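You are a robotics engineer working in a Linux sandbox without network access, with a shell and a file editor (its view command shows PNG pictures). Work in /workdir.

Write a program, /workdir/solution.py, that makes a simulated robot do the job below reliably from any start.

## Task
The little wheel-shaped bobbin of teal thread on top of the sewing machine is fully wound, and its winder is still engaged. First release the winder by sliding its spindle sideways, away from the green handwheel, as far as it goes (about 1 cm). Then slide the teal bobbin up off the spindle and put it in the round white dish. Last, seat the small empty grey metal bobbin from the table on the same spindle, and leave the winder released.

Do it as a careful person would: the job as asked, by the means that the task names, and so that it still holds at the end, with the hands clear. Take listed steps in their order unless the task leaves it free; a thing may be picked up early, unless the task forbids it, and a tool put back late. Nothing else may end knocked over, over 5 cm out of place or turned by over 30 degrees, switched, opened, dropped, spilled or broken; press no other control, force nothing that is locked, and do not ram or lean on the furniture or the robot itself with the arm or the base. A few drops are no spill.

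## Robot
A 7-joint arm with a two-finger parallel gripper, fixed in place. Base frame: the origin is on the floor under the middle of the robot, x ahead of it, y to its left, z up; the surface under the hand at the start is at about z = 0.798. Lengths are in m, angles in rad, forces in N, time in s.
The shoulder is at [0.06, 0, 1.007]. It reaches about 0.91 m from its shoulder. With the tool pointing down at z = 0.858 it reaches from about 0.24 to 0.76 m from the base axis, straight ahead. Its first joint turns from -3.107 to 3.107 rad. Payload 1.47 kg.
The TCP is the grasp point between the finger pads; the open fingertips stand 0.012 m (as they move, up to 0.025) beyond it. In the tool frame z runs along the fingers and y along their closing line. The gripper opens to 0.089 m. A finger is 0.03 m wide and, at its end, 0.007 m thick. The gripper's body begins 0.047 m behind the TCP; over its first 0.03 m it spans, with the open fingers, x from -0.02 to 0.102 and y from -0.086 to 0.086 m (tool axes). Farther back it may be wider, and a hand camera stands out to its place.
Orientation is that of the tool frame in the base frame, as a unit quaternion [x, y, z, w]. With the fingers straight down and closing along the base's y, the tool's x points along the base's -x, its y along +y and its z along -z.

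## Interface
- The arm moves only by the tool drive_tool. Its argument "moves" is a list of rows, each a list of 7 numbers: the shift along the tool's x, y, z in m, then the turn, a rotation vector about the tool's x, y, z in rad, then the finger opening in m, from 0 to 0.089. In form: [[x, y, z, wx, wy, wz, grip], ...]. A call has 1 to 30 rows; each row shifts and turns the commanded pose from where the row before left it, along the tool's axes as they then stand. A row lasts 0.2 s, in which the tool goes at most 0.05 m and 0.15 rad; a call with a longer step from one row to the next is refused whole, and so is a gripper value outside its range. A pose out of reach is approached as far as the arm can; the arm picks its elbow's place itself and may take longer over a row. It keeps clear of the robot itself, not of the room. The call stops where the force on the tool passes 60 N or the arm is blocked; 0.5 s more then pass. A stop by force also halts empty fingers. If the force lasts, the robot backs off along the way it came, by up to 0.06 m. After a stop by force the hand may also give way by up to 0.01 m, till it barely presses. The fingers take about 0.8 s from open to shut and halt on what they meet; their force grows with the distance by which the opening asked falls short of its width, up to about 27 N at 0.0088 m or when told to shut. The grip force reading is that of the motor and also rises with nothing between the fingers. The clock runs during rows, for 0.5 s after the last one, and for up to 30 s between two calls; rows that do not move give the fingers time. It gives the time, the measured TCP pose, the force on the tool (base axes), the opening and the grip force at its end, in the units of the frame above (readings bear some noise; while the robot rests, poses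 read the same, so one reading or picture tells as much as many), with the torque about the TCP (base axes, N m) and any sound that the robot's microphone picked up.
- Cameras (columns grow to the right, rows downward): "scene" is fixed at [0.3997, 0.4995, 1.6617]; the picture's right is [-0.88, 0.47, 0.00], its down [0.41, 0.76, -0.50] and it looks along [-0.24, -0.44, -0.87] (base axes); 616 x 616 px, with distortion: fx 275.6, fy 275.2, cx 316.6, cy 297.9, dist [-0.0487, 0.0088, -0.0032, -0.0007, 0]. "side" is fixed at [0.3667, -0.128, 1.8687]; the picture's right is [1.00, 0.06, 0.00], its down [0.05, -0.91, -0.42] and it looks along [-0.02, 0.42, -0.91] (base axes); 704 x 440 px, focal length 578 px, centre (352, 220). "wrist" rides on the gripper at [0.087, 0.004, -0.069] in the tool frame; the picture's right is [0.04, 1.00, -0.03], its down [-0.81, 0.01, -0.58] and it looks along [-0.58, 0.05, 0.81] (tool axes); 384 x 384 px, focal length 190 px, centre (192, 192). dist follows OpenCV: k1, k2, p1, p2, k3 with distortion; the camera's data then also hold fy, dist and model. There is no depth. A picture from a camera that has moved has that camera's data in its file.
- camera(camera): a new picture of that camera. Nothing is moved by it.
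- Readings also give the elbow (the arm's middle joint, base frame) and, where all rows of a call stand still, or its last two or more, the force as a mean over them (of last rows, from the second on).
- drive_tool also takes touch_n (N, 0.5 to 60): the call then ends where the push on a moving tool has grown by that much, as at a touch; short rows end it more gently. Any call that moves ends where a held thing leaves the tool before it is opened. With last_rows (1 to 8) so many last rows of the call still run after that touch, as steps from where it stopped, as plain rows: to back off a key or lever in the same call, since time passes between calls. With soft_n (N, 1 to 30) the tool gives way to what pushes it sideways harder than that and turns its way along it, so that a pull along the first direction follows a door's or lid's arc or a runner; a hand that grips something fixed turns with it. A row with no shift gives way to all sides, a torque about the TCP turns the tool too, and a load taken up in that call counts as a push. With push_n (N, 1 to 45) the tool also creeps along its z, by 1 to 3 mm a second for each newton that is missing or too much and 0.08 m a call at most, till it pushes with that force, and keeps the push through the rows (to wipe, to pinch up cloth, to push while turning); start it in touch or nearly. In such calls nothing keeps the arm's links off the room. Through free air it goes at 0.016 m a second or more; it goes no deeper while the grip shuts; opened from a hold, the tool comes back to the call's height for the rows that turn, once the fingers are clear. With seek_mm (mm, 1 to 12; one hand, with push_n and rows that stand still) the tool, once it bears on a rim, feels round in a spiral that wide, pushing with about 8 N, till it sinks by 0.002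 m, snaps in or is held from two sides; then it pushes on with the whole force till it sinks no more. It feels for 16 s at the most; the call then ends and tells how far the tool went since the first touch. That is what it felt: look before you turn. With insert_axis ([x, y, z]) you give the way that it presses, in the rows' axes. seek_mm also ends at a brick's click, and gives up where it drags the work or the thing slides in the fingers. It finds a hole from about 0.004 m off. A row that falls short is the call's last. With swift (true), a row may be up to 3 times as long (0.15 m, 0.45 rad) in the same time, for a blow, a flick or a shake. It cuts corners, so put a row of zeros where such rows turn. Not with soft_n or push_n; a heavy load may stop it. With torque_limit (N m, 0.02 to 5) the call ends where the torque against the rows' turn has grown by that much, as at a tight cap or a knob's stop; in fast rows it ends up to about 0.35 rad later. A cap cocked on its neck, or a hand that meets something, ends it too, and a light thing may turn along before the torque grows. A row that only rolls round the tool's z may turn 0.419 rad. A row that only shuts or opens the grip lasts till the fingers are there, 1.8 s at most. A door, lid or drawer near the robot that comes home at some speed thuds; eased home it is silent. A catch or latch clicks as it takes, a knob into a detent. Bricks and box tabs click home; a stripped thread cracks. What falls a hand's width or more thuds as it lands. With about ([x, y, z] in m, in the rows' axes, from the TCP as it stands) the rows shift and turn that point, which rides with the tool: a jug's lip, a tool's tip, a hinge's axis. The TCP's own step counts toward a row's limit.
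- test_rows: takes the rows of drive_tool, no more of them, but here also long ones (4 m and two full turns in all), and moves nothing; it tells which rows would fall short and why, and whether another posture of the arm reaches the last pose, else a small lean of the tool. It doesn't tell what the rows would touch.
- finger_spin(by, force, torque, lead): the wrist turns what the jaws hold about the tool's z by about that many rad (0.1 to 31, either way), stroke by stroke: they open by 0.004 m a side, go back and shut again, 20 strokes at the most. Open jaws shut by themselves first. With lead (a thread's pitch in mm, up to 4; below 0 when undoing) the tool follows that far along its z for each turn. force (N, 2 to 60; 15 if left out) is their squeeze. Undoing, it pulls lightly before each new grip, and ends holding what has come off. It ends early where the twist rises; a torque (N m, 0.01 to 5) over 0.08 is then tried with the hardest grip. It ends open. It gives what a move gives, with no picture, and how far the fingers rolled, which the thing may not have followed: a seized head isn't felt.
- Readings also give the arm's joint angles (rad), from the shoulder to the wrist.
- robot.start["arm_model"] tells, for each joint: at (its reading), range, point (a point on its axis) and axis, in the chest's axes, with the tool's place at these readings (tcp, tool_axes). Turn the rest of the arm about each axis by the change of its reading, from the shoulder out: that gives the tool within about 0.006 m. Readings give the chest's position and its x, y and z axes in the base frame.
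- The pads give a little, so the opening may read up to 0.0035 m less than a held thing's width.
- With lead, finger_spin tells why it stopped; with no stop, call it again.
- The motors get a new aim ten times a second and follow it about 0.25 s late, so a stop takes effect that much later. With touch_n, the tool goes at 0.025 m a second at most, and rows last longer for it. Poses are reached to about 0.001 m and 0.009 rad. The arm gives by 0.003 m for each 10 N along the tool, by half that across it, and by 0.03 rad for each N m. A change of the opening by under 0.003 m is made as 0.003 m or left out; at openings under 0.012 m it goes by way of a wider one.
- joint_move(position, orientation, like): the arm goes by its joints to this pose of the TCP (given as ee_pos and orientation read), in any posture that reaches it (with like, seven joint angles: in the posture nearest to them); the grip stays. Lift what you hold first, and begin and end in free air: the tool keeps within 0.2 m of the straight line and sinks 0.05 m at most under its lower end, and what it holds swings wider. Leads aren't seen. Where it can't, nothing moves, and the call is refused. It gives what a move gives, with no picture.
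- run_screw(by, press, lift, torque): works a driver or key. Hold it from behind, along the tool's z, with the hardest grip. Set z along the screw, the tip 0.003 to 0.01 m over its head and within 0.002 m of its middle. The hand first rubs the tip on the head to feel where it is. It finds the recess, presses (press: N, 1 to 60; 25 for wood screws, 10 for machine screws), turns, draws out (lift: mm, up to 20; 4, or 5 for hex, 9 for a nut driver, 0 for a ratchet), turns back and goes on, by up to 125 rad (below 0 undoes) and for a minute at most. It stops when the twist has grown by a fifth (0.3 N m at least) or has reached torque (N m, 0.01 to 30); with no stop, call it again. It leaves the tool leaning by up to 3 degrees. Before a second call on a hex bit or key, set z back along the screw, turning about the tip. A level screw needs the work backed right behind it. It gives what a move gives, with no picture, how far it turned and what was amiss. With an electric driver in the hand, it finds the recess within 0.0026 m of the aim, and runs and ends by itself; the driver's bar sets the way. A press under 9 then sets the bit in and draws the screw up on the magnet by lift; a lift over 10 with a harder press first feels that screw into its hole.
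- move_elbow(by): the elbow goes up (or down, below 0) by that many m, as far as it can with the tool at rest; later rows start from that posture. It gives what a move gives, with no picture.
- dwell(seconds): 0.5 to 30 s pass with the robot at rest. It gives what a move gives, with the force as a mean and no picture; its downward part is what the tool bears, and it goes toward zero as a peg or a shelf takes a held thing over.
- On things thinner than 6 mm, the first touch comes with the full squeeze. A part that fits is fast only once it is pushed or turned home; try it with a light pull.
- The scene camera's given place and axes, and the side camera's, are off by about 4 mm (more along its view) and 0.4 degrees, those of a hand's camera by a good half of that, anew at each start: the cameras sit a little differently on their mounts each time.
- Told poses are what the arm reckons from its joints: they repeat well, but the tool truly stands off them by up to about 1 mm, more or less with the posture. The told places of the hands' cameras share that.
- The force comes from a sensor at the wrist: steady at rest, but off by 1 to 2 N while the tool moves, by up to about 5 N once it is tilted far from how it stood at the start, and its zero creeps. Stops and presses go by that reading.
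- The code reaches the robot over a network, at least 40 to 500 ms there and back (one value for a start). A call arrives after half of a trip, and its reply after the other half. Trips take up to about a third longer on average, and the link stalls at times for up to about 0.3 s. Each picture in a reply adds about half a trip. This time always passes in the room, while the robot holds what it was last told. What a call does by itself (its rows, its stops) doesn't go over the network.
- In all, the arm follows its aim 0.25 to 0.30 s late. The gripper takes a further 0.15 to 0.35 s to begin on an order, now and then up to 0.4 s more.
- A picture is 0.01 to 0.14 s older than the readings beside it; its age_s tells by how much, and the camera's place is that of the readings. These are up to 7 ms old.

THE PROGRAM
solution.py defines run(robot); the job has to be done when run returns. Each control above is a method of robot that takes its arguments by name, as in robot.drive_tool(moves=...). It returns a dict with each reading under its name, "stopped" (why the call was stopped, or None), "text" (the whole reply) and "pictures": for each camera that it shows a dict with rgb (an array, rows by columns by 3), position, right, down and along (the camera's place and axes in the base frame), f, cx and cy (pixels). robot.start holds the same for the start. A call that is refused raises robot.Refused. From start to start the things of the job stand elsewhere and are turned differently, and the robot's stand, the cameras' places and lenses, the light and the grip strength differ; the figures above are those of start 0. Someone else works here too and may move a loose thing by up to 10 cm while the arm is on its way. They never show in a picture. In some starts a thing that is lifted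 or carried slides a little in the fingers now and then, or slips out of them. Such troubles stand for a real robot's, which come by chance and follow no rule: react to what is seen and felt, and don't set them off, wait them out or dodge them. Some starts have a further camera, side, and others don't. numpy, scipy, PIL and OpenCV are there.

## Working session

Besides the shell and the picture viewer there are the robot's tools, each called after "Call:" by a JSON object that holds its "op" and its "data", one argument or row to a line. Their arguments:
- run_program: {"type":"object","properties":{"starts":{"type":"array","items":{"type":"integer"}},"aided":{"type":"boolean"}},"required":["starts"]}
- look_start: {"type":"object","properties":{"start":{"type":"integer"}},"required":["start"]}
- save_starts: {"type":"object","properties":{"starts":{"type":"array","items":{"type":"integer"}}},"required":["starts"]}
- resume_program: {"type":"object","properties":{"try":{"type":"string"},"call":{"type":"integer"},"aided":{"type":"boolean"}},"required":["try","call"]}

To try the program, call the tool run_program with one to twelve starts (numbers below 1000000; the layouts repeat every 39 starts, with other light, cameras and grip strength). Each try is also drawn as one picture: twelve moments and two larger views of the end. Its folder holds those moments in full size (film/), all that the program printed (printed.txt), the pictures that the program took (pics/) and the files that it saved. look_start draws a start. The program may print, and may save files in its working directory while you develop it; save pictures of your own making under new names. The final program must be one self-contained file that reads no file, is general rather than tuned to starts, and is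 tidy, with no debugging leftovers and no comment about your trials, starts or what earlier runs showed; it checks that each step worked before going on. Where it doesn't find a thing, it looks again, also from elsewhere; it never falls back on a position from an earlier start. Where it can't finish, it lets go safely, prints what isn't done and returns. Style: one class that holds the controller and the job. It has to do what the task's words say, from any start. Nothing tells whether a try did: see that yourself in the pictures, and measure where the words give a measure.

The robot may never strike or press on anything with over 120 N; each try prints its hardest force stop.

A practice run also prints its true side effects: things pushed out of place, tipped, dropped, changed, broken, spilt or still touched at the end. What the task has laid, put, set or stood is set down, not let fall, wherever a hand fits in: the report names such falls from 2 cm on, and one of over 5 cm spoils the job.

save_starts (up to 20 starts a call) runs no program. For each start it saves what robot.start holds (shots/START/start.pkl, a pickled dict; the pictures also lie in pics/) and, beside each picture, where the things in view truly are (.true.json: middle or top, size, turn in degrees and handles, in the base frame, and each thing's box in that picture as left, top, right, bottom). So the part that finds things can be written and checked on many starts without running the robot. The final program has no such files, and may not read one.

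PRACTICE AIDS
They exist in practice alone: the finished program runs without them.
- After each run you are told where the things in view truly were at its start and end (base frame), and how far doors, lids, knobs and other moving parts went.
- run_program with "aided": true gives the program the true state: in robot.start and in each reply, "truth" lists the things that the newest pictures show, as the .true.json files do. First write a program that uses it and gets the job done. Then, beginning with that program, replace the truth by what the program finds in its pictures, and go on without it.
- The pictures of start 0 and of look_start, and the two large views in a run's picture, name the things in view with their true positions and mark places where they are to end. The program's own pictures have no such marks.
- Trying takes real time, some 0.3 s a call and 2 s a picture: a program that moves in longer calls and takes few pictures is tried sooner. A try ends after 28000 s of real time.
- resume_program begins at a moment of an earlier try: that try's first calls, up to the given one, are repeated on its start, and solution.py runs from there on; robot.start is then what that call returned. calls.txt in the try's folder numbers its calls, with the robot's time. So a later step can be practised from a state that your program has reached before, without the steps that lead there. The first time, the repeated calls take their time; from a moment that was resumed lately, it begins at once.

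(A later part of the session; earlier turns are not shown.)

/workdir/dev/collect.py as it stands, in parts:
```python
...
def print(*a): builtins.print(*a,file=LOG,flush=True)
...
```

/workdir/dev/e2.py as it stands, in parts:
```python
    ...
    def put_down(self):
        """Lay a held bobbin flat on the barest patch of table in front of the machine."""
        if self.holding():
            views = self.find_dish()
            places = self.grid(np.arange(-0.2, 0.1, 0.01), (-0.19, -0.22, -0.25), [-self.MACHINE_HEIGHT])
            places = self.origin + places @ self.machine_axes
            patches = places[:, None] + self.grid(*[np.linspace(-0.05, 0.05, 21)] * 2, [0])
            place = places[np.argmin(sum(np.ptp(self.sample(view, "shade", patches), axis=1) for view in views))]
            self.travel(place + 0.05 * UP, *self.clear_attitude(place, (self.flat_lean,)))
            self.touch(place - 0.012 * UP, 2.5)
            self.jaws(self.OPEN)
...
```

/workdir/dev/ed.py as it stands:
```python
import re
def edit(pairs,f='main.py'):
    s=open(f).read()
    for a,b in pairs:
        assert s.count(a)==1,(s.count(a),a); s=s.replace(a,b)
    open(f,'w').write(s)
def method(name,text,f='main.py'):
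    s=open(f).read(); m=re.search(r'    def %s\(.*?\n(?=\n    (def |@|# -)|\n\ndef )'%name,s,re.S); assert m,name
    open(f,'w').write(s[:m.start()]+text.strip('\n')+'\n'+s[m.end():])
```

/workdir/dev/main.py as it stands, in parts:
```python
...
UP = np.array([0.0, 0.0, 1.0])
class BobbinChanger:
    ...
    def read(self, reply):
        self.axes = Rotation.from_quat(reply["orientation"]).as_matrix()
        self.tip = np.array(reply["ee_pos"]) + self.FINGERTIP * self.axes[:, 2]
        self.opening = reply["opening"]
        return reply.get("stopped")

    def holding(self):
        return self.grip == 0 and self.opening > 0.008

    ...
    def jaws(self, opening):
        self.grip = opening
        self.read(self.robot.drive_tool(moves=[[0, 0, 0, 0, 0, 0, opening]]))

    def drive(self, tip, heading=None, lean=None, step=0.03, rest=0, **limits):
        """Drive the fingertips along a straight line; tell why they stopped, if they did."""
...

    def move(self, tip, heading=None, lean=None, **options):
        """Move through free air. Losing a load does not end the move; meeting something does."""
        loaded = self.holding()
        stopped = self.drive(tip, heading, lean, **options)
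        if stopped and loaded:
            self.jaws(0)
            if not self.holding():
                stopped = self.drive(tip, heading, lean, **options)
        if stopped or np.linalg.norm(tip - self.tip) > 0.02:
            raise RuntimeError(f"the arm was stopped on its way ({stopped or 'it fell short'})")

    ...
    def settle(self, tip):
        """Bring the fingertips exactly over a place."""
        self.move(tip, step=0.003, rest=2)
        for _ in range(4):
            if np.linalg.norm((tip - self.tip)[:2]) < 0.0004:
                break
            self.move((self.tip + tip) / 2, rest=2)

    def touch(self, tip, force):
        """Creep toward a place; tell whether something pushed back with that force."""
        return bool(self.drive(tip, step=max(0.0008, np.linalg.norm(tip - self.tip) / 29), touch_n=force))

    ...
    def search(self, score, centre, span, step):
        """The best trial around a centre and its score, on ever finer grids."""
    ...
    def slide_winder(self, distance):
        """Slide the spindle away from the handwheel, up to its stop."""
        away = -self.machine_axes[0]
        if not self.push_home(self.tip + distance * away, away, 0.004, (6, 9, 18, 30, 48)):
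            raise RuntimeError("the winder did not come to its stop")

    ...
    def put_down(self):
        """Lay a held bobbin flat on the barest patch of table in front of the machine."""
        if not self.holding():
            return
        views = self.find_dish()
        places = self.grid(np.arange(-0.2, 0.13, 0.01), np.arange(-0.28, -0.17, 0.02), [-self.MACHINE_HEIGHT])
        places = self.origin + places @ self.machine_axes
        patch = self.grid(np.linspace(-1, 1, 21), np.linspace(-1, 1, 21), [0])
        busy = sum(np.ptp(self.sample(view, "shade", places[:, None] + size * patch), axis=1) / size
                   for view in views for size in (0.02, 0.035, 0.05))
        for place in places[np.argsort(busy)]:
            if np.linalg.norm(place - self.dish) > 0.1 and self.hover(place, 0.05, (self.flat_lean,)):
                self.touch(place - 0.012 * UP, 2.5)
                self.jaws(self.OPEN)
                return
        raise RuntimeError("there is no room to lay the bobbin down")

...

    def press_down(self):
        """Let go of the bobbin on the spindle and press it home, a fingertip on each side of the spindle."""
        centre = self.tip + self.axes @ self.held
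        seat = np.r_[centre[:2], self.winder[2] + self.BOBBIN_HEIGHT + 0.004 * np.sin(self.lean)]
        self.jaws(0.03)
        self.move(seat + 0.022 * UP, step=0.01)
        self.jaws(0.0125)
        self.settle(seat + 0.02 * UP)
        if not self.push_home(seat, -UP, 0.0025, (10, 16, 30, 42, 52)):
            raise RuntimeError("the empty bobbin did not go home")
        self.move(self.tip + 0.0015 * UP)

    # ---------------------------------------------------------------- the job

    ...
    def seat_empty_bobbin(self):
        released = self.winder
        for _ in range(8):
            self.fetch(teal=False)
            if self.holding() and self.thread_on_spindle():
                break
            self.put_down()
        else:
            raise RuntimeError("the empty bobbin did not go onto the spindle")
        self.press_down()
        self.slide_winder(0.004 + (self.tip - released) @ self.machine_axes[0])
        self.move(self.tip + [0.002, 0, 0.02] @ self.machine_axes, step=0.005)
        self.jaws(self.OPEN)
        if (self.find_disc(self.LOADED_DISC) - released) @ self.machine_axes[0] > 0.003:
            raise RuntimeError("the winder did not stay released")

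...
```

```bash
cd /workdir/dev && cat > presslog.py <<'E'
import glob,re,sys
for f in sorted(glob.glob('/workdir/runs/0*_start*/log.txt')):
    if int(f.split('/')[3][:3])<int(sys.argv[1]): continue
    L=open(f).read().split('\n')
    i=[k for k,l in enumerate(L) if '>press_down' in l]
    if not i: continue
    o=[]
    for l in L[i[0]:]:
        if '>push_home' in l and not o: o.append('goal '+re.search(r'm\[(.*?)\]',l)[1].split()[-1])
        m=re.search(r'm\[(.*?)\] err.*F \[(.*?)\].* op (\S+) (\S+) (STOP)?$',l)
        if m and o: o.append('%s@%s(%s,%.1f)%s'%(m[4],m[1].split()[-1],m[2].split(',')[-1].strip(),1000*float(m[3]),'' if m[5] else '!'))
        if '<press_down' in l: break
    e=[l for l in L if l.startswith('END')]
    print(f.split('/')[3],e[0].split('lean')[-1][:5] if e else '',*o)
E
python3 presslog.py 14; cat /workdir/runs/024*/printed.txt
```

```text
014_start15  0.0 goal 11.8 10@11.8(0.8,12.4) 16@11.8(1.1,12.4)
014_start16  0.0 goal 11. 10@10.4(1.1,12.0) 16@10.5(1.6,12.0)
014_start17  0.12 goal 10.5 10@23.2(1.0,12.4) 16@21.6(1.4,12.4) 30@12.9(1.7,6.8) 42@12.8(3.1,8.5)
014_start18  0.06 goal 12.6 10@22.9(0.7,11.8) 16@20.6(1.3,11.8) 30@11.6(1.9,11.8) 42@11.3(3.5,12.6)
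014_start19  0.04 goal 10.4 10@11.7(1.0,12.0) 16@11.8(1.6,12.0)
014_start20  0.0 goal 11.6 10@11.2(0.6,12.4) 16@10.9(1.5,12.4)
014_start21  0.02 goal 11.3 10@11.7(1.3,12.0) 16@11.8(1.8,12.0)
014_start23  0.0 goal 11.4 10@12.2(0.6,12.2) 16@12.2(2.0,12.2)
019_start39  0.0 goal 11.6 10@25.2(0.6,12.4) 16@23.4(0.9,12.4) 30@21.3(1.7,12.4) 42@11.3(3.3,12.4) 52@11.6(4.4,12.4)
019_start40  0.0 goal 10.3 10@22.8(1.0,11.9) 16@22.8(0.7,11.9) 30@20.(0.9,11.9) 42@11.2(2.7,11.9) 52@11.4(2.7,7.5)
019_start41  0.05 goal 12.2 10@18.4(0.7,12.2) 16@11.6(1.4,12.2) 30@11.5(2.3,12.2)
019_start42  0.0 goal 10.9 10@23.5(0.9,12.3) 16@21.2(1.2,12.3) 30@11.5(1.6,12.3) 42@11.5(3.3,12.3)
019_start43  0.0 goal 11. 10@12.3(0.4,12.5) 16@12.2(1.1,12.5)
019_start44  0.0 goal 11.3 10@11.3(0.9,12.0) 16@11.3(1.2,12.0)
019_start45  0.0 goal 14.3 10@12.5(1.0,12.2) 16@12.4(0.9,12.2)
019_start46  0.0 goal 10.8 10@25.4(0.0,11.9) 16@23.6(0.6,11.9) 30@21.3(1.4,11.9) 42@11.6(3.2,5.9) 52@11.7(5.0,10.9)
019_start47  0.0 goal 12.3 10@10.9(1.3,11.9) 16@10.9(1.8,11.9)
019_start48  0.0 goal 11.6 10@11.1(0.6,12.0) 16@11.1(1.2,12.5)
020_start46  0.0 goal 11.8 10@25.3(0.7,12.3) 16@23.6(1.7,12.9) 30@19.1(1.7,12.9) 42@12.9(4.3,6.3) 52@12.1(4.2,9.1)
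021_start46  0.0 goal 11.7 10@25.4(0.1,12.3) 16@23.7(0.6,12.3) 30@21.4(1.9,11.9) 42@11.7(1.1,16.1) 52@11.7(4.6,9.5)
021_start57  0.04 goal 13.2 10@10.6(1.2,12.4) 16@10.6(1.7,12.4)
022_start44  0.0 goal 10.9 10@11.3(0.7,12.0) 16@11.3(0.8,12.0)
022_start61  0.19 goal 10.9 10@23.6(1.3,12.5) 16@21.9(1.2,12.5) 30@13.8(3.0,12.5) 42@13.6(6.0,11.7) 52@-40.3(13.3,87.7)!
shut force 22.0
0.19 0.0125 0.0125 5/12.1/0 11/12.1/0 18/12.1/0 25/12.5/1 30/12.5/2 36/12.9/3 42/13.3/4 6/7.0/2 [-0.2, -2.2, 5.5]
0.19 0.009 0.009 6/9.0/0 11/9.0/0 18/9.0/0 24/9.4/0 30/9.4/1 36/9.4/1 43/9.7/2 3/4.7/4 [0.7, -3.8, 3.1]
0.19 0.016 0.016 4/16.0/1 11/16.4/1 16/17.2/2 26/16.0/23 30/15.2/8 36/13.7/4 42/14.0/5 4/28.1/0 [-0.8, -2.2, 4.3]
0.19 0.016 0.012 5/15.6/0 11/16.4/1 17/16.8/2 19/30.0/9 [4.0, 0.8, 18.6]
0.19 0.016 0.009 4/16.4/0 11/16.8/1 19/5.5/8 24/8.6/0 30/9.0/2 37/9.4/2 4/4.3/6 [0.0, -3.4, 4.1]
0.6 0.0125 0.0125 8/12.1/0 14/12.1/0 20/12.1/0 26/12.1/0 32/12.5/1 38/12.5/2 2/12.1/0 [0.8, -0.3, 2.3]
0.9 0.0125 0.0125 9/12.1/0 15/12.5/1 22/12.5/2 26/12.5/2 33/12.9/2 39/12.9/3 5/12.1/0 [0.8, -1.6, 4.6]
```

```bash
cd /workdir/dev && cat > slidelog.py <<'E'
import glob,re,sys
for f in sorted(glob.glob('/workdir/runs/0*_start*/log.txt')):
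    if int(f.split('/')[3][:3])<int(sys.argv[1]): continue
    L=open(f).read().split('\n'); o=[]
    for i in [k for k,l in enumerate(L) if '>slide_winder' in l]:
        for l in L[i:]:
            if '>push_home' in l: o.append('| goal '+re.search(r'm\[(.*?)\]',l)[1].split()[0])
            m=re.search(r'm\[(.*?)\] err.*F \[(.*?)\].* op (\S+) (\S+) (STOP)?$',l)
            if m and o: o.append('%s@%s%s'%(m[4],m[1].split()[0],'' if m[5] else '!'))
            if '<slide_winder' in l: break
    print(f.split('/')[3],*o)
E
python3 slidelog.py 14; diff main.py main_v2.py | wc -l
```

```text
014_start15 | goal -12.9 6@-12.2 9@-12.2 | goal -16.3 6@-15.6 9@-15.9
014_start16 | goal -13. 6@-12.9 9@-12.9 | goal -16.4 6@-15.7 9@-16.
014_start17 | goal -13.8 6@-13.6 9@-13.7 | goal -17.8 6@-17. 9@-17.1
014_start18 | goal -12. 6@-11.4 9@-11.5 | goal -15.6 6@-14.8 9@-15.1
014_start19 | goal -13.3 6@-13. 9@-13. | goal -17.1 6@-16.2 9@-16.4
014_start20 | goal -11.8 6@-12.2 9@-12.2 | goal -16. 6@-15.5 9@-15.7
014_start21 | goal -12.2 6@-11.9 9@-11.8 | goal -15.5 6@-14.8 9@-15.
014_start23 | goal -12.7 6@-0.9 9@-12.2 18@-12.3 | goal -15.9 6@-15.5 9@-15.7
016_start41
016_start43
016_start57
018_start0
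018_start41
018_start43
019_start39 | goal -12.9 6@-12.8 9@-12.8 | goal -16.6 6@-16.5 9@-16.7
019_start40 | goal -12.3 6@-11.7 9@-12. | goal -15.5 6@-15.4 9@-15.6
019_start41 | goal -12.7 6@-12.2 9@-12.3 | goal -16.3 6@-15.4 9@-15.5
019_start42 | goal -12.7 6@-12.5 9@-12.5 | goal -16.2 6@-16.1 9@-16.3
019_start43 | goal -13.7 6@-13.3 9@-13.4 | goal -16.9 6@-16.6 9@-16.7
019_start44 | goal -12.7 6@-12.3 9@-12.4 | goal -16.3 6@-15.7 9@-15.9
019_start45 | goal -13.3 6@-12.7 9@-12.8 | goal -16.5 6@-15.8 9@-15.9
019_start46 | goal -13.1 6@-1.3 9@-12.6 18@-12.6 | goal -16.3 6@-15.4 9@-15.5
019_start47 | goal -12.8 6@-12.8 9@-12.9 | goal -16.2 6@-16. 9@-16.2
019_start48 | goal -12.6 6@-12.6 9@-12.8 | goal -15.8 6@-15.8 9@-16.
020_start44 | goal -12.8 6@-12.3 9@-12.3
020_start46 | goal -12.7 6@-0.7 9@-12.7 18@-12.8 | goal -16.6 6@-15.6 9@-16.
020_start57 | goal -12.1 6@-11.8 9@-11.9
021_start41 | goal -12.6 6@-12.3 9@-12.4
021_start44 | goal -12.5 6@-12.3 9@-12.4
021_start46 | goal -13.1 6@-1.1 9@-12.7 18@-12.9 | goal -16.3 6@-16.4 9@-16.6
021_start57 | goal -12.1 6@-11.8 9@-11.7 | goal -15.6 6@-15. 9@-15.2
022_start41 | goal -12.5 6@-12.2 9@-12.3
022_start44 | goal -12.6 6@-12.2 9@-12.4 | goal -16. 6@-15.6 9@-15.7
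022_start61 | goal -12.3 6@-12.3 9@-12.4
332
```

```bash
cd /workdir/dev && cp main.py main_v3.py && python3 - <<'E'
from ed import *
method('move','''
    def move(self, tip, heading=None, lean=None, **options):
        """Move through free air. Losing a load does not end the move; meeting something does."""
        stopped = self.drive(tip, heading, lean, **options)
        if stopped and "left the tool" in stopped:
            self.jaws(self.grip)
            stopped = self.drive(tip, heading, lean, **options)
        if stopped or np.linalg.norm(tip - self.tip) > 0.02:
            raise RuntimeError(f"the arm was stopped on its way ({stopped or 'it fell short'})")
''')
method('push_home','''
    def push_home(self, goal, way, forces, slack=0.004):
        """Push harder each time, till the fingertips are at the goal and either go no farther or push firmly."""
        for force in forces:
            before = self.tip
            reach = max((goal - before) @ way, 0) + slack + self.ARM_GIVE * (force + 3)
            if not self.touch(before + reach * way, force):
                return False
            if (goal - self.tip) @ way < slack and ((self.tip - before) @ way < 0.001 or force >= 30):
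                break
        return -2 * slack < (goal - self.tip) @ way < slack
''')
method('press_down','''
    def press_down(self):
        """Let go of the bobbin on the spindle and press it home, a fingertip on each side of the spindle."""
        centre = self.tip + self.axes @ self.held
        seat = np.r_[centre[:2], self.winder[2] + self.BOBBIN_HEIGHT + 0.008 * abs(np.sin(self.lean))]
        self.jaws(0.03)
        self.move(seat + 0.022 * UP, step=0.01)
        self.jaws(0.0105)
        self.settle(seat + 0.02 * UP)
        if not self.push_home(seat, -UP, (10, 16, 30, 40, 46, 52)):
            raise RuntimeError("the empty bobbin did not go home")
        self.move(self.tip + 0.0015 * UP)
''')
edit([("away, 0.004, (6, 9, 18, 30, 48)):","away, (6, 9, 18, 30, 48)):"),
("self.slide_winder(0.004 + (self.tip - released)","self.slide_winder(0.0025 + (self.tip - released)"),
("""                self.touch(place - 0.012 * UP, 2.5)
                self.jaws(self.OPEN)
""","""                if self.holding():
                    self.touch(place - 0.012 * UP, 2.5)
                self.jaws(self.OPEN)
""")])
E
cat main.py wrap.py > ../solution.py; python3 -c "import ast;ast.parse(open('/workdir/solution.py').read())"; grep -h "left the" /workdir/runs/*/log.txt /workdir/runs/*/printed.txt | head
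```

```text
  TEXT stopped in row 2: the held thing left the tool; the commanded pose is now the measured one []
  TEXT stopped in row 9: the held thing left the tool; the commanded pose is now the measured one []
 TEXT stopped in row 3: the held thing left the tool; the commanded pose is now the measured one []
The hand is not clear: the arm was stopped on its way (stopped in row 3: the held thing left the tool; the commanded pose is now the measured one).
```

Call:
{"op": "run_program", "data": {
  "starts": [61,46,39,24,25,26,49,50,51,52],
  "aided": true
}}

```text
start 61: the program ran to its end; ended at 192 s after 107 calls; force stops 0; side effects: none; picture: runs/025_start61/film.png
truly, at the start (base frame, m): bobbin winder middle [0.067, 0.657, 1.07], slid to 0.012 (shut 0.0, open 0.012); bobbin middle [0.067, 0.657, 1.082], turned 5.0 degrees; sorting dish top [0.002, 0.434, 0.803], turned -120.0 degrees; empty bobbin middle [0.228, 0.477, 0.801], turned 100.0 degrees; bobbin winder spindle top [0.067, 0.657, 1.07], turned 5.0 degrees; stitch length dial middle [0.063, 0.586, 1.003], turned to -30.0 degrees (shut -90.0, open 90.0); spool of thread middle [-0.027, 0.674, 1.096], turned 5.0 degrees; handwheel middle [0.132, 0.665, 1.01], turned to -0.0 degrees (shut 0.0, open 360.0); sewing machine power key middle [0.093, 0.592, 0.917], slid to -0.0 (shut 0.0, open 0.003); reverse key middle [0.062, 0.59, 0.917], slid to -0.0 (shut 0.0, open 0.003); sew key middle [0.032, 0.587, 0.917], slid to -0.0 (shut 0.0, open 0.003)
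truly, at the end (base frame, m): bobbin winder middle [0.055, 0.656, 1.07], slid to 0.0 (shut 0.0, open 0.012); bobbin middle [0.004, 0.436, 0.808], turned 6.0 degrees; sorting dish top [0.003, 0.434, 0.803], turned -120.0 degrees; empty bobbin middle [0.055, 0.656, 1.076], turned 124.0 degrees; bobbin winder spindle top [0.055, 0.656, 1.07], turned 5.0 degrees; stitch length dial middle [0.063, 0.586, 1.003], turned to -30.0 degrees (shut -90.0, open 90.0); spool of thread middle [-0.027, 0.674, 1.096], turned 5.0 degrees; handwheel middle [0.131, 0.665, 1.01], turned to 0.0 degrees (shut 0.0, open 360.0); sewing machine power key middle [0.093, 0.592, 0.917], slid to -0.0 (shut 0.0, open 0.003); sew key middle [0.032, 0.587, 0.917], slid to -0.0 (shut 0.0, open 0.003); sewing machine middle [-0.075, 0.645, 0.958], turned 5.0 degrees
truly, parts that move: bobbin winder slides from 0 (shut) to 12 (open) mm: 12 at the start, -0 to 12 on the way, 0 at the end; stitch length dial turns from -90 (shut) to 90 (open) degrees: -30 at the start, -30 to -30 on the way, -30 at the end; handwheel turns from 0 (shut) to 360 (open) degrees: -0 at the start, -0 to -0 on the way, 0 at the end; sewing machine power key slides from 0 (shut) to 3 (open) mm: -0 at the start, -0 to -0 on the way, -0 at the end; reverse key slides from 0 (shut) to 3 (open) mm: -0 at the start, -0 to -0 on the way, -0 at the end; sew key slides from 0 (shut) to 3 (open) mm: -0 at the start, -0 to -0 on the way, -0 at the end; bobbin cover slides from 0 (shut) to 38 (open) mm: 0 at the start, 0 to 0 on the way, 0 at the end; top right chest drawer slides from 0 (shut) to 433 (open) mm: 0 at the start, 0 to 0 on the way, 0 at the end

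start 46: the program ran to its end; ended at 249 s after 128 calls; force stops 0; side effects: none; picture: runs/025_start46/film.png
truly, at the start (base frame, m): bobbin winder middle [0.453, 0.377, 1.076], slid to 0.012 (shut 0.0, open 0.012); bobbin middle [0.453, 0.377, 1.089], turned -46.0 degrees; sorting dish top [0.222, 0.313, 0.808], turned 134.0 degrees; empty bobbin middle [0.415, 0.161, 0.807], turned 17.0 degrees; bobbin winder spindle top [0.453, 0.377, 1.076], turned -46.0 degrees; spool of thread middle [0.407, 0.46, 1.103], turned -46.0 degrees; stitch length dial middle [0.396, 0.335, 1.009], turned to -30.0 degrees (shut -90.0, open 90.0)
truly, at the end (base frame, m): bobbin winder middle [0.445, 0.385, 1.076], slid to 0.0 (shut 0.0, open 0.012); bobbin middle [0.222, 0.312, 0.814], turned -28.0 degrees; sorting dish top [0.222, 0.313, 0.808], turned 134.0 degrees; empty bobbin middle [0.445, 0.385, 1.082], turned -43.0 degrees; bobbin winder spindle top [0.445, 0.385, 1.076], turned -46.0 degrees; stitch length dial middle [0.396, 0.335, 1.009], turned to -30.0 degrees (shut -90.0, open 90.0); spool of thread middle [0.407, 0.46, 1.103], turned -46.0 degrees; handwheel middle [0.501, 0.332, 1.016], turned to 0.0 degrees (shut 0.0, open 360.0); reverse key middle [0.398, 0.338, 0.923], slid to -0.0 (shut 0.0, open 0.003); sewing machine power key middle [0.42, 0.315, 0.923], slid to -0.0 (shut 0.0, open 0.003); sew key middle [0.377, 0.36, 0.923], slid to -0.0 (shut 0.0, open 0.003); sewing machine middle [0.354, 0.478, 0.964], turned -46.0 degrees
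truly, parts that move: bobbin winder slides from 0 (shut) to 12 (open) mm: 12 at the start, -0 to 12 on the way, 0 at the end; stitch length dial turns from -90 (shut) to 90 (open) degrees: -30 at the start, -30 to -30 on the way, -30 at the end; handwheel turns from 0 (shut) to 360 (open) degrees: -0 at the start, -0 to -0 on the way, 0 at the end; sew key slides from 0 (shut) to 3 (open) mm: -0 at the start, -0 to -0 on the way, -0 at the end; reverse key slides from 0 (shut) to 3 (open) mm: -0 at the start, -0 to -0 on the way, -0 at the end; sewing machine power key slides from 0 (shut) to 3 (open) mm: -0 at the start, -0 to -0 on the way, -0 at the end; bobbin cover slides from 0 (shut) to 38 (open) mm: 0 at the start, 0 to 0 on the way, 0 at the end

start 39: the program ran to its end; ended at 204 s after 114 calls; force stops 0; side effects: none; picture: runs/025_start39/film.png
truly, at the start (base frame, m): bobbin winder middle [0.512, 0.299, 1.073], slid to 0.012 (shut 0.0, open 0.012); bobbin middle [0.512, 0.299, 1.085], turned -49.0 degrees; sorting dish top [0.365, 0.126, 0.806], turned -144.0 degrees; empty bobbin middle [0.458, 0.077, 0.804], turned 87.0 degrees; bobbin winder spindle top [0.512, 0.299, 1.073], turned -49.0 degrees; spool of thread middle [0.471, 0.385, 1.099], turned -49.0 degrees; stitch length dial middle [0.453, 0.261, 1.006], turned to -30.0 degrees (shut -90.0, open 90.0); take-up lever middle [0.32, 0.462, 1.054], slid to 0.0001 (shut 0.0, open 0.05); handwheel middle [0.557, 0.252, 1.013], turned to -0.0 degrees (shut 0.0, open 360.0); sew key middle [0.435, 0.287, 0.92], slid to -0.0 (shut 0.0, open 0.003); reverse key middle [0.455, 0.264, 0.92], slid to -0.0 (shut 0.0, open 0.003); sewing machine power key middle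 [0.476, 0.24, 0.92], slid to -0.0 (shut 0.0, open 0.003); sewing machine middle [0.42, 0.407, 0.961], turned -49.0 degrees; presser foot lever middle [0.399, 0.455, 0.944], turned to -0.0 degrees (shut 0.0, open 50.0)
truly, at the end (base frame, m): bobbin winder middle [0.505, 0.308, 1.073], slid to 0.0 (shut 0.0, open 0.012); bobbin middle [0.364, 0.125, 0.811], turned -69.0 degrees; sorting dish top [0.366, 0.125, 0.806], turned -144.0 degrees; empty bobbin middle [0.505, 0.309, 1.078], turned 122.0 degrees; bobbin winder spindle top [0.505, 0.308, 1.073], turned -49.0 degrees; stitch length dial middle [0.453, 0.261, 1.006], turned to -30.0 degrees (shut -90.0, open 90.0); spool of thread middle [0.471, 0.385, 1.099], turned -49.0 degrees; handwheel middle [0.557, 0.252, 1.013], turned to 0.0 degrees (shut 0.0, open 360.0); take-up lever middle [0.32, 0.462, 1.054], slid to 0.0001 (shut 0.0, open 0.05); sewing machine power key middle [0.476, 0.24, 0.92], slid to -0.0 (shut 0.0, open 0.003); sew key middle [0.435, 0.287, 0.92], slid to -0.0 (shut 0.0, open 0.003); sewing machine middle [0.42, 0.407, 0.961], turned -49.0 degrees; presser foot lever middle [0.399, 0.455, 0.944], turned to -0.0 degrees (shut 0.0, open 50.0)
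truly, parts that move: bobbin winder slides from 0 (shut) to 12 (open) mm: 12 at the start, -0 to 12 on the way, 0 at the end; stitch length dial turns from -90 (shut) to 90 (open) degrees: -30 at the start, -30 to -30 on the way, -30 at the end; take-up lever slides from 0 (shut) to 50 (open) mm: 0.1 at the start, 0.1 to 0.1 on the way, 0.1 at the end; handwheel turns from 0 (shut) to 360 (open) degrees: -0 at the start, -0 to -0 on the way, 0 at the end; sew key slides from 0 (shut) to 3 (open) mm: -0 at the start, -0 to -0 on the way, -0 at the end; reverse key slides from 0 (shut) to 3 (open) mm: -0 at the start, -0 to -0 on the way, -0 at the end; sewing machine power key slides from 0 (shut) to 3 (open) mm: -0 at the start, -0 to -0 on the way, -0 at the end; presser foot lever turns from 0 (shut) to 50 (open) degrees: -0 at the start, -0 to -0 on the way, -0 at the end

start 24: the program ran to its end; ended at 244 s after 133 calls; force stops 0; side effects: none; picture: runs/025_start24/film.png
truly, at the start (base frame, m): bobbin winder middle [0.513, 0.319, 1.065], slid to 0.012 (shut 0.0, open 0.012); bobbin middle [0.513, 0.319, 1.078], turned -46.0 degrees; sorting dish top [0.298, 0.208, 0.798], turned -160.0 degrees; empty bobbin middle [0.506, 0.094, 0.797], turned -99.0 degrees; bobbin winder spindle top [0.513, 0.319, 1.065], turned -46.0 degrees; take-up lever middle [0.31, 0.469, 1.047], slid to 0.0001 (shut 0.0, open 0.05); spool of thread middle [0.466, 0.402, 1.092], turned -46.0 degrees; stitch length dial middle [0.456, 0.277, 0.999], turned to -30.0 degrees (shut -90.0, open 90.0); bobbin cover middle [0.296, 0.473, 0.862], slid to 0.0 (shut 0.0, open 0.038)
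truly, at the end (base frame, m): bobbin winder middle [0.505, 0.327, 1.065], slid to 0.0 (shut 0.0, open 0.012); bobbin middle [0.297, 0.207, 0.804], turned -34.0 degrees; sorting dish top [0.298, 0.208, 0.798], turned -160.0 degrees; empty bobbin middle [0.505, 0.327, 1.071], turned -62.0 degrees; bobbin winder spindle top [0.505, 0.327, 1.065], turned -46.0 degrees; stitch length dial middle [0.456, 0.277, 0.999], turned to -30.0 degrees (shut -90.0, open 90.0); spool of thread middle [0.466, 0.402, 1.092], turned -46.0 degrees; handwheel middle [0.561, 0.274, 1.006], turned to -0.0 degrees (shut 0.0, open 360.0); take-up lever middle [0.31, 0.469, 1.047], slid to 0.0001 (shut 0.0, open 0.05); sewing machine power key middle [0.48, 0.257, 0.913], slid to -0.0 (shut 0.0, open 0.003); sew key middle [0.437, 0.302, 0.913], slid to -0.0 (shut 0.0, open 0.003); sewing machine middle [0.414, 0.42, 0.954], turned -46.0 degrees
truly, parts that move: bobbin winder slides from 0 (shut) to 12 (open) mm: 12 at the start, -0 to 12 on the way, 0 at the end; take-up lever slides from 0 (shut) to 50 (open) mm: 0.1 at the start, 0.1 to 0.1 on the way, 0.1 at the end; stitch length dial turns from -90 (shut) to 90 (open) degrees: -30 at the start, -30 to -30 on the way, -30 at the end; bobbin cover slides from 0 (shut) to 38 (open) mm: 0 at the start, 0 to 0 on the way, 0 at the end; handwheel turns from 0 (shut) to 360 (open) degrees: -0 at the start, -0 to -0 on the way, -0 at the end; reverse key slides from 0 (shut) to 3 (open) mm: -0 at the start, -0 to -0 on the way, -0 at the end; sewing machine power key slides from 0 (shut) to 3 (open) mm: -0 at the start, -0 to -0 on the way, -0 at the end; sew key slides from 0 (shut) to 3 (open) mm: -0 at the start, -0 to -0 on the way,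 -0 at the end

start 25: the program ran to its end; ended at 204 s after 111 calls; force stops 0; side effects: none; picture: runs/025_start25/film.png
truly, at the start (base frame, m): bobbin winder middle [0.594, -0.208, 1.074], slid to 0.012 (shut 0.0, open 0.012); bobbin middle [0.594, -0.208, 1.087], turned -96.0 degrees; sorting dish top [0.374, -0.133, 0.806], turned -10.0 degrees; empty bobbin middle [0.37, -0.257, 0.806], turned -162.0 degrees; bobbin winder spindle top [0.594, -0.208, 1.074], turned -96.0 degrees; stitch length dial middle [0.526, -0.191, 1.008], turned to -30.0 degrees (shut -90.0, open 90.0); handwheel middle [0.59, -0.273, 1.015], turned to -0.0 degrees (shut 0.0, open 360.0); spool of thread middle [0.628, -0.119, 1.101], turned -96.0 degrees; sewing machine power key middle [0.526, -0.222, 0.922], slid to -0.0 (shut 0.0, open 0.003); reverse key middle [0.529, -0.19, 0.922], slid to -0.0 (shut 0.0, open 0.003); sew key middle [0.532, -0.161, 0.922], slid to -0.0 (shut 0.0, open 0.003); felt dusting block middle [0.322, -0.312, 0.813], turned -12.0 degrees
truly, at the end (base frame, m): bobbin winder middle [0.595, -0.196, 1.074], slid to 0.0 (shut 0.0, open 0.012); bobbin middle [0.374, -0.134, 0.812], turned -97.0 degrees; sorting dish top [0.374, -0.133, 0.806], turned -10.0 degrees; empty bobbin middle [0.595, -0.197, 1.08], turned -78.0 degrees; bobbin winder spindle top [0.595, -0.196, 1.074], turned -96.0 degrees; stitch length dial middle [0.526, -0.191, 1.008], turned to -30.0 degrees (shut -90.0, open 90.0); spool of thread middle [0.628, -0.119, 1.101], turned -96.0 degrees; handwheel middle [0.59, -0.273, 1.015], turned to 0.0 degrees (shut 0.0, open 360.0); reverse key middle [0.529, -0.19, 0.922], slid to -0.0 (shut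 0.0, open 0.003); sewing machine power key middle [0.526, -0.222, 0.922], slid to -0.0 (shut 0.0, open 0.003); sew key middle [0.532, -0.161, 0.922], slid to -0.0 (shut 0.0, open 0.003); sewing machine middle [0.609, -0.067, 0.963], turned -96.0 degrees
truly, parts that move: bobbin winder slides from 0 (shut) to 12 (open) mm: 12 at the start, -0 to 12 on the way, 0 at the end; stitch length dial turns from -90 (shut) to 90 (open) degrees: -30 at the start, -30 to -30 on the way, -30 at the end; handwheel turns from 0 (shut) to 360 (open) degrees: -0 at the start, -0 to -0 on the way, 0 at the end; sewing machine power key slides from 0 (shut) to 3 (open) mm: -0 at the start, -0 to -0 on the way, -0 at the end; reverse key slides from 0 (shut) to 3 (open) mm: -0 at the start, -0 to -0 on the way, -0 at the end; sew key slides from 0 (shut) to 3 (open) mm: -0 at the start, -0 to -0 on the way, -0 at the end; presser foot slides from 0 (shut) to 13 (open) mm: -0 at the start, -0 to -0 on the way, -0 at the end; bobbin cover slides from 0 (shut) to 38 (open) mm: 0 at the start, 0 to 0 on the way, 0 at the end

start 26: the program ran to its end; ended at 227 s after 118 calls; force stops 0; side effects: none; picture: runs/025_start26/film.png
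truly, at the start (base frame, m): bobbin winder middle [0.559, 0.264, 1.071], slid to 0.012 (shut 0.0, open 0.012); bobbin middle [0.559, 0.264, 1.083], turned -52.0 degrees; sorting dish top [0.34, 0.16, 0.803], turned 49.0 degrees; empty bobbin middle [0.484, 0.091, 0.802], turned 81.0 degrees; bobbin winder spindle top [0.559, 0.264, 1.071], turned -52.0 degrees; spool of thread middle [0.521, 0.352, 1.097], turned -52.0 degrees; stitch length dial middle [0.498, 0.228, 1.004], turned to -30.0 degrees (shut -90.0, open 90.0)
truly, at the end (base frame, m): bobbin winder middle [0.551, 0.273, 1.071], slid to 0.0 (shut 0.0, open 0.012); bobbin middle [0.34, 0.16, 0.808], turned -71.0 degrees; sorting dish top [0.34, 0.161, 0.803], turned 49.0 degrees; empty bobbin middle [0.552, 0.273, 1.076], turned 144.0 degrees; bobbin winder spindle top [0.551, 0.273, 1.071], turned -52.0 degrees; stitch length dial middle [0.498, 0.228, 1.004], turned to -30.0 degrees (shut -90.0, open 90.0); spool of thread middle [0.521, 0.352, 1.097], turned -52.0 degrees; handwheel middle [0.602, 0.215, 1.011], turned to 0.0 degrees (shut 0.0, open 360.0); reverse key middle [0.5, 0.231, 0.918], slid to -0.0 (shut 0.0, open 0.003); sewing machine power key middle [0.52, 0.206, 0.918], slid to -0.0 (shut 0.0, open 0.003); sew key middle [0.481, 0.255, 0.918], slid to -0.0 (shut 0.0, open 0.003); sewing machine middle [0.471, 0.375, 0.959], turned -52.0 degrees
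truly, parts that move: bobbin winder slides from 0 (shut) to 12 (open) mm: 12 at the start, -0 to 12 on the way, 0 at the end; stitch length dial turns from -90 (shut) to 90 (open) degrees: -30 at the start, -30 to -30 on the way, -30 at the end; handwheel turns from 0 (shut) to 360 (open) degrees: -0 at the start, -0 to -0 on the way, 0 at the end; sew key slides from 0 (shut) to 3 (open) mm: -0 at the start, -0 to -0 on the way, -0 at the end; reverse key slides from 0 (shut) to 3 (open) mm: -0 at the start, -0 to -0 on the way, -0 at the end; sewing machine power key slides from 0 (shut) to 3 (open) mm: -0 at the start, -0 to -0 on the way, -0 at the end; presser foot slides from 0 (shut) to 13 (open) mm: -0 at the start, -0 to -0 on the way, -0 at the end; bobbin cover slides from 0 (shut) to 38 (open) mm: 0 at the start, 0 to 0 on the way, 0 at the end

start 49: the program ran to its end; ended at 179 s after 105 calls; force stops 0; side effects: none; picture: runs/025_start49/film.png
truly, at the start (base frame, m): bobbin winder middle [0.529, 0.317, 1.071], slid to 0.012 (shut 0.0, open 0.012); bobbin middle [0.529, 0.317, 1.084], turned -45.0 degrees; sorting dish top [0.334, 0.134, 0.804], turned 92.0 degrees; empty bobbin middle [0.485, 0.078, 0.802], turned -33.0 degrees; bobbin winder spindle top [0.529, 0.317, 1.071], turned -45.0 degrees; stitch length dial middle [0.473, 0.275, 1.004], turned to -30.0 degrees (shut -90.0, open 90.0); handwheel middle [0.577, 0.272, 1.011], turned to -0.0 degrees (shut 0.0, open 360.0); spool of thread middle [0.483, 0.4, 1.097], turned -45.0 degrees; sewing machine power key middle [0.497, 0.255, 0.918], slid to -0.0 (shut 0.0, open 0.003); reverse key middle [0.474, 0.278, 0.918], slid to -0.0 (shut 0.0, open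 0.003); sew key middle [0.453, 0.299, 0.918], slid to -0.0 (shut 0.0, open 0.003); felt dusting block middle [0.427, 0.029, 0.809], turned 35.0 degrees
truly, at the end (base frame, m): bobbin winder middle [0.521, 0.325, 1.071], slid to 0.0 (shut 0.0, open 0.012); bobbin middle [0.333, 0.134, 0.809], turned -49.0 degrees; sorting dish top [0.334, 0.134, 0.804], turned 91.0 degrees; empty bobbin middle [0.521, 0.325, 1.076], turned -23.0 degrees; bobbin winder spindle top [0.521, 0.325, 1.071], turned -45.0 degrees; stitch length dial middle [0.473, 0.275, 1.004], turned to -30.0 degrees (shut -90.0, open 90.0); spool of thread middle [0.483, 0.4, 1.097], turned -45.0 degrees; handwheel middle [0.577, 0.272, 1.011], turned to 0.0 degrees (shut 0.0, open 360.0); take-up lever middle [0.326, 0.466, 1.052], slid to 0.0001 (shut 0.0, open 0.05); reverse key middle [0.474, 0.278, 0.918], slid to -0.0 (shut 0.0, open 0.003); sewing machine power key middle [0.497, 0.255, 0.918], slid to -0.0 (shut 0.0, open 0.003); sew key middle [0.453, 0.299, 0.918], slid to -0.0 (shut 0.0, open 0.003); sewing machine middle [0.43, 0.418, 0.959], turned -45.0 degrees
truly, parts that move: bobbin winder slides from 0 (shut) to 12 (open) mm: 12 at the start, -0 to 12 on the way, 0 at the end; stitch length dial turns from -90 (shut) to 90 (open) degrees: -30 at the start, -30 to -30 on the way, -30 at the end; handwheel turns from 0 (shut) to 360 (open) degrees: -0 at the start, -0 to -0 on the way, 0 at the end; sewing machine power key slides from 0 (shut) to 3 (open) mm: -0 at the start, -0 to -0 on the way, -0 at the end; reverse key slides from 0 (shut) to 3 (open) mm: -0 at the start, -0 to -0 on the way, -0 at the end; sew key slides from 0 (shut) to 3 (open) mm: -0 at the start, -0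 to -0 on the way, -0 at the end; take-up lever slides from 0 (shut) to 50 (open) mm: 0.1 at the start, 0.1 to 0.1 on the way, 0.1 at the end; bobbin cover slides from 0 (shut) to 38 (open) mm: 0 at the start, 0 to 0 on the way, 0 at the end

start 50: the program ran to its end; ended at 214 s after 127 calls; force stops 0; side effects: none; picture: runs/025_start50/film.png
truly, at the start (base frame, m): bobbin winder middle [0.488, 0.339, 1.065], slid to 0.012 (shut 0.0, open 0.012); bobbin middle [0.488, 0.339, 1.078], turned -50.0 degrees; sorting dish top [0.225, 0.262, 0.797], turned -153.0 degrees; empty bobbin middle [0.39, 0.159, 0.796], turned 34.0 degrees; bobbin winder spindle top [0.488, 0.339, 1.065], turned -50.0 degrees; take-up lever middle [0.296, 0.502, 1.046], slid to 0.0001 (shut 0.0, open 0.05); spool of thread middle [0.447, 0.425, 1.092], turned -50.0 degrees; stitch length dial middle [0.428, 0.301, 0.998], turned to -30.0 degrees (shut -90.0, open 90.0)
truly, at the end (base frame, m): bobbin winder middle [0.48, 0.348, 1.065], slid to 0.0 (shut 0.0, open 0.012); bobbin middle [0.227, 0.27, 0.803], turned -18.0 degrees; sorting dish top [0.226, 0.262, 0.797], turned -153.0 degrees; empty bobbin middle [0.48, 0.348, 1.071], turned 56.0 degrees; bobbin winder spindle top [0.48, 0.348, 1.065], turned -50.0 degrees; stitch length dial middle [0.428, 0.301, 0.998], turned to -30.0 degrees (shut -90.0, open 90.0); spool of thread middle [0.447, 0.425, 1.092], turned -50.0 degrees; handwheel middle [0.532, 0.291, 1.005], turned to -0.0 degrees (shut 0.0, open 360.0); take-up lever middle [0.296, 0.502, 1.046], slid to 0.0001 (shut 0.0, open 0.05); sewing machine power key middle [0.451, 0.28, 0.912], slid to -0.0 (shut 0.0, open 0.003); sew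 key middle [0.411, 0.327, 0.912], slid to -0.0 (shut 0.0, open 0.003); sewing machine middle [0.396, 0.447, 0.954], turned -50.0 degrees
truly, parts that move: bobbin winder slides from 0 (shut) to 12 (open) mm: 12 at the start, -0 to 12 on the way, 0 at the end; take-up lever slides from 0 (shut) to 50 (open) mm: 0.1 at the start, 0.1 to 0.1 on the way, 0.1 at the end; stitch length dial turns from -90 (shut) to 90 (open) degrees: -30 at the start, -30 to -30 on the way, -30 at the end; handwheel turns from 0 (shut) to 360 (open) degrees: -0 at the start, -0 to -0 on the way, -0 at the end; sew key slides from 0 (shut) to 3 (open) mm: -0 at the start, -0 to -0 on the way, -0 at the end; reverse key slides from 0 (shut) to 3 (open) mm: -0 at the start, -0 to -0 on the way, -0 at the end; sewing machine power key slides from 0 (shut) to 3 (open) mm: -0 at the start, -0 to -0 on the way, -0 at the end; bobbin cover slides from 0 (shut) to 38 (open) mm: 0 at the start, 0 to 0 on the way, 0 at the end

start 51: the program ran to its end; ended at 208 s after 108 calls; force stops 0; side effects: none; picture: runs/025_start51/film.png
truly, at the start (base frame, m): bobbin winder middle [0.567, 0.276, 1.076], slid to 0.012 (shut 0.0, open 0.012); bobbin middle [0.566, 0.276, 1.089], turned -51.0 degrees; sorting dish top [0.338, 0.156, 0.808], turned -25.0 degrees; empty bobbin middle [0.539, 0.068, 0.807], turned 147.0 degrees; bobbin winder spindle top [0.567, 0.276, 1.076], turned -51.0 degrees; stitch length dial middle [0.506, 0.241, 1.009], turned to -30.0 degrees (shut -90.0, open 90.0); handwheel middle [0.61, 0.227, 1.016], turned to -0.0 degrees (shut 0.0, open 360.0); sewing machine power key middle [0.528, 0.218, 0.923], slid to -0.0 (shut 0.0, open 0.003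)
truly, at the end (base frame, m): bobbin winder middle [0.559, 0.286, 1.076], slid to 0.0 (shut 0.0, open 0.012); bobbin middle [0.337, 0.154, 0.814], turned -61.0 degrees; sorting dish top [0.339, 0.156, 0.808], turned -25.0 degrees; empty bobbin middle [0.559, 0.285, 1.082], turned 176.0 degrees; bobbin winder spindle top [0.559, 0.286, 1.076], turned -51.0 degrees; stitch length dial middle [0.506, 0.241, 1.009], turned to -30.0 degrees (shut -90.0, open 90.0); spool of thread middle [0.529, 0.364, 1.103], turned -51.0 degrees; handwheel middle [0.61, 0.227, 1.016], turned to -0.0 degrees (shut 0.0, open 360.0); take-up lever middle [0.38, 0.445, 1.057], slid to 0.0001 (shut 0.0, open 0.05); reverse key middle [0.508, 0.243, 0.923], slid to -0.0 (shut 0.0, open 0.003); sewing machine power key middle [0.528, 0.218, 0.923], slid to -0.0 (shut 0.0, open 0.003); sew key middle [0.489, 0.267, 0.923], slid to -0.0 (shut 0.0, open 0.003); sewing machine middle [0.478, 0.387, 0.964], turned -51.0 degrees
truly, parts that move: bobbin winder slides from 0 (shut) to 12 (open) mm: 12 at the start, -0 to 12 on the way, 0 at the end; stitch length dial turns from -90 (shut) to 90 (open) degrees: -30 at the start, -30 to -30 on the way, -30 at the end; handwheel turns from 0 (shut) to 360 (open) degrees: -0 at the start, -0 to -0 on the way, -0 at the end; sewing machine power key slides from 0 (shut) to 3 (open) mm: -0 at the start, -0 to -0 on the way, -0 at the end; take-up lever slides from 0 (shut) to 50 (open) mm: 0.1 at the start, 0.1 to 0.1 on the way, 0.1 at the end; sew key slides from 0 (shut) to 3 (open) mm: -0 at the start, -0 to -0 on the way, -0 at the end; reverse key slides from 0 (shut) to 3 (open) mm: -0 at the start, -0 to -0 on the way, -0 at the end; bobbin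 cover slides from 0 (shut) to 38 (open) mm: 0 at the start, 0 to 0 on the way, 0 at the end

start 52: the program ran to its end; ended at 191 s after 114 calls; force stops 0; side effects: none; picture: runs/025_start52/film.png
truly, at the start (base frame, m): bobbin winder middle [0.524, 0.305, 1.072], slid to 0.012 (shut 0.0, open 0.012); bobbin middle [0.523, 0.305, 1.085], turned -51.0 degrees; sorting dish top [0.279, 0.204, 0.805], turned -134.0 degrees; empty bobbin middle [0.392, 0.162, 0.804], turned 111.0 degrees; bobbin winder spindle top [0.524, 0.305, 1.072], turned -51.0 degrees; stitch length dial middle [0.463, 0.27, 1.006], turned to -30.0 degrees (shut -90.0, open 90.0); handwheel middle [0.567, 0.256, 1.013], turned to -0.0 degrees (shut 0.0, open 360.0); sewing machine power key middle [0.485, 0.247, 0.92], slid to -0.0 (shut 0.0, open 0.003)
truly, at the end (base frame, m): bobbin winder middle [0.516, 0.315, 1.072], slid to 0.0 (shut 0.0, open 0.012); bobbin middle [0.277, 0.202, 0.811], turned -46.0 degrees; sorting dish top [0.28, 0.204, 0.805], turned -134.0 degrees; empty bobbin middle [0.516, 0.315, 1.078], turned 156.0 degrees; bobbin winder spindle top [0.516, 0.315, 1.072], turned -51.0 degrees; spool of thread middle [0.486, 0.393, 1.099], turned -51.0 degrees; stitch length dial middle [0.463, 0.27, 1.006], turned to -30.0 degrees (shut -90.0, open 90.0); handwheel middle [0.567, 0.256, 1.013], turned to -0.0 degrees (shut 0.0, open 360.0); take-up lever middle [0.337, 0.475, 1.054], slid to 0.0001 (shut 0.0, open 0.05); reverse key middle [0.465, 0.272, 0.92], slid to -0.0 (shut 0.0, open 0.003); sewing machine power key middle [0.485, 0.247, 0.92], slid to -0.0 (shut 0.0, open 0.003); sew key middle [0.446, 0.296, 0.92], slid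 to -0.0 (shut 0.0, open 0.003); sewing machine middle [0.435, 0.416, 0.961], turned -51.0 degrees
truly, parts that move: bobbin winder slides from 0 (shut) to 12 (open) mm: 12 at the start, -0 to 12 on the way, 0 at the end; stitch length dial turns from -90 (shut) to 90 (open) degrees: -30 at the start, -30 to -30 on the way, -30 at the end; handwheel turns from 0 (shut) to 360 (open) degrees: -0 at the start, -0 to -0 on the way, -0 at the end; sewing machine power key slides from 0 (shut) to 3 (open) mm: -0 at the start, -0 to -0 on the way, -0 at the end; take-up lever slides from 0 (shut) to 50 (open) mm: 0.1 at the start, 0.1 to 0.1 on the way, 0.1 at the end; sew key slides from 0 (shut) to 3 (open) mm: -0 at the start, -0 to -0 on the way, -0 at the end; reverse key slides from 0 (shut) to 3 (open) mm: -0 at the start, -0 to -0 on the way, -0 at the end; bobbin cover slides from 0 (shut) to 38 (open) mm: 0 at the start, 0 to 0 on the way, 0 at the end
```

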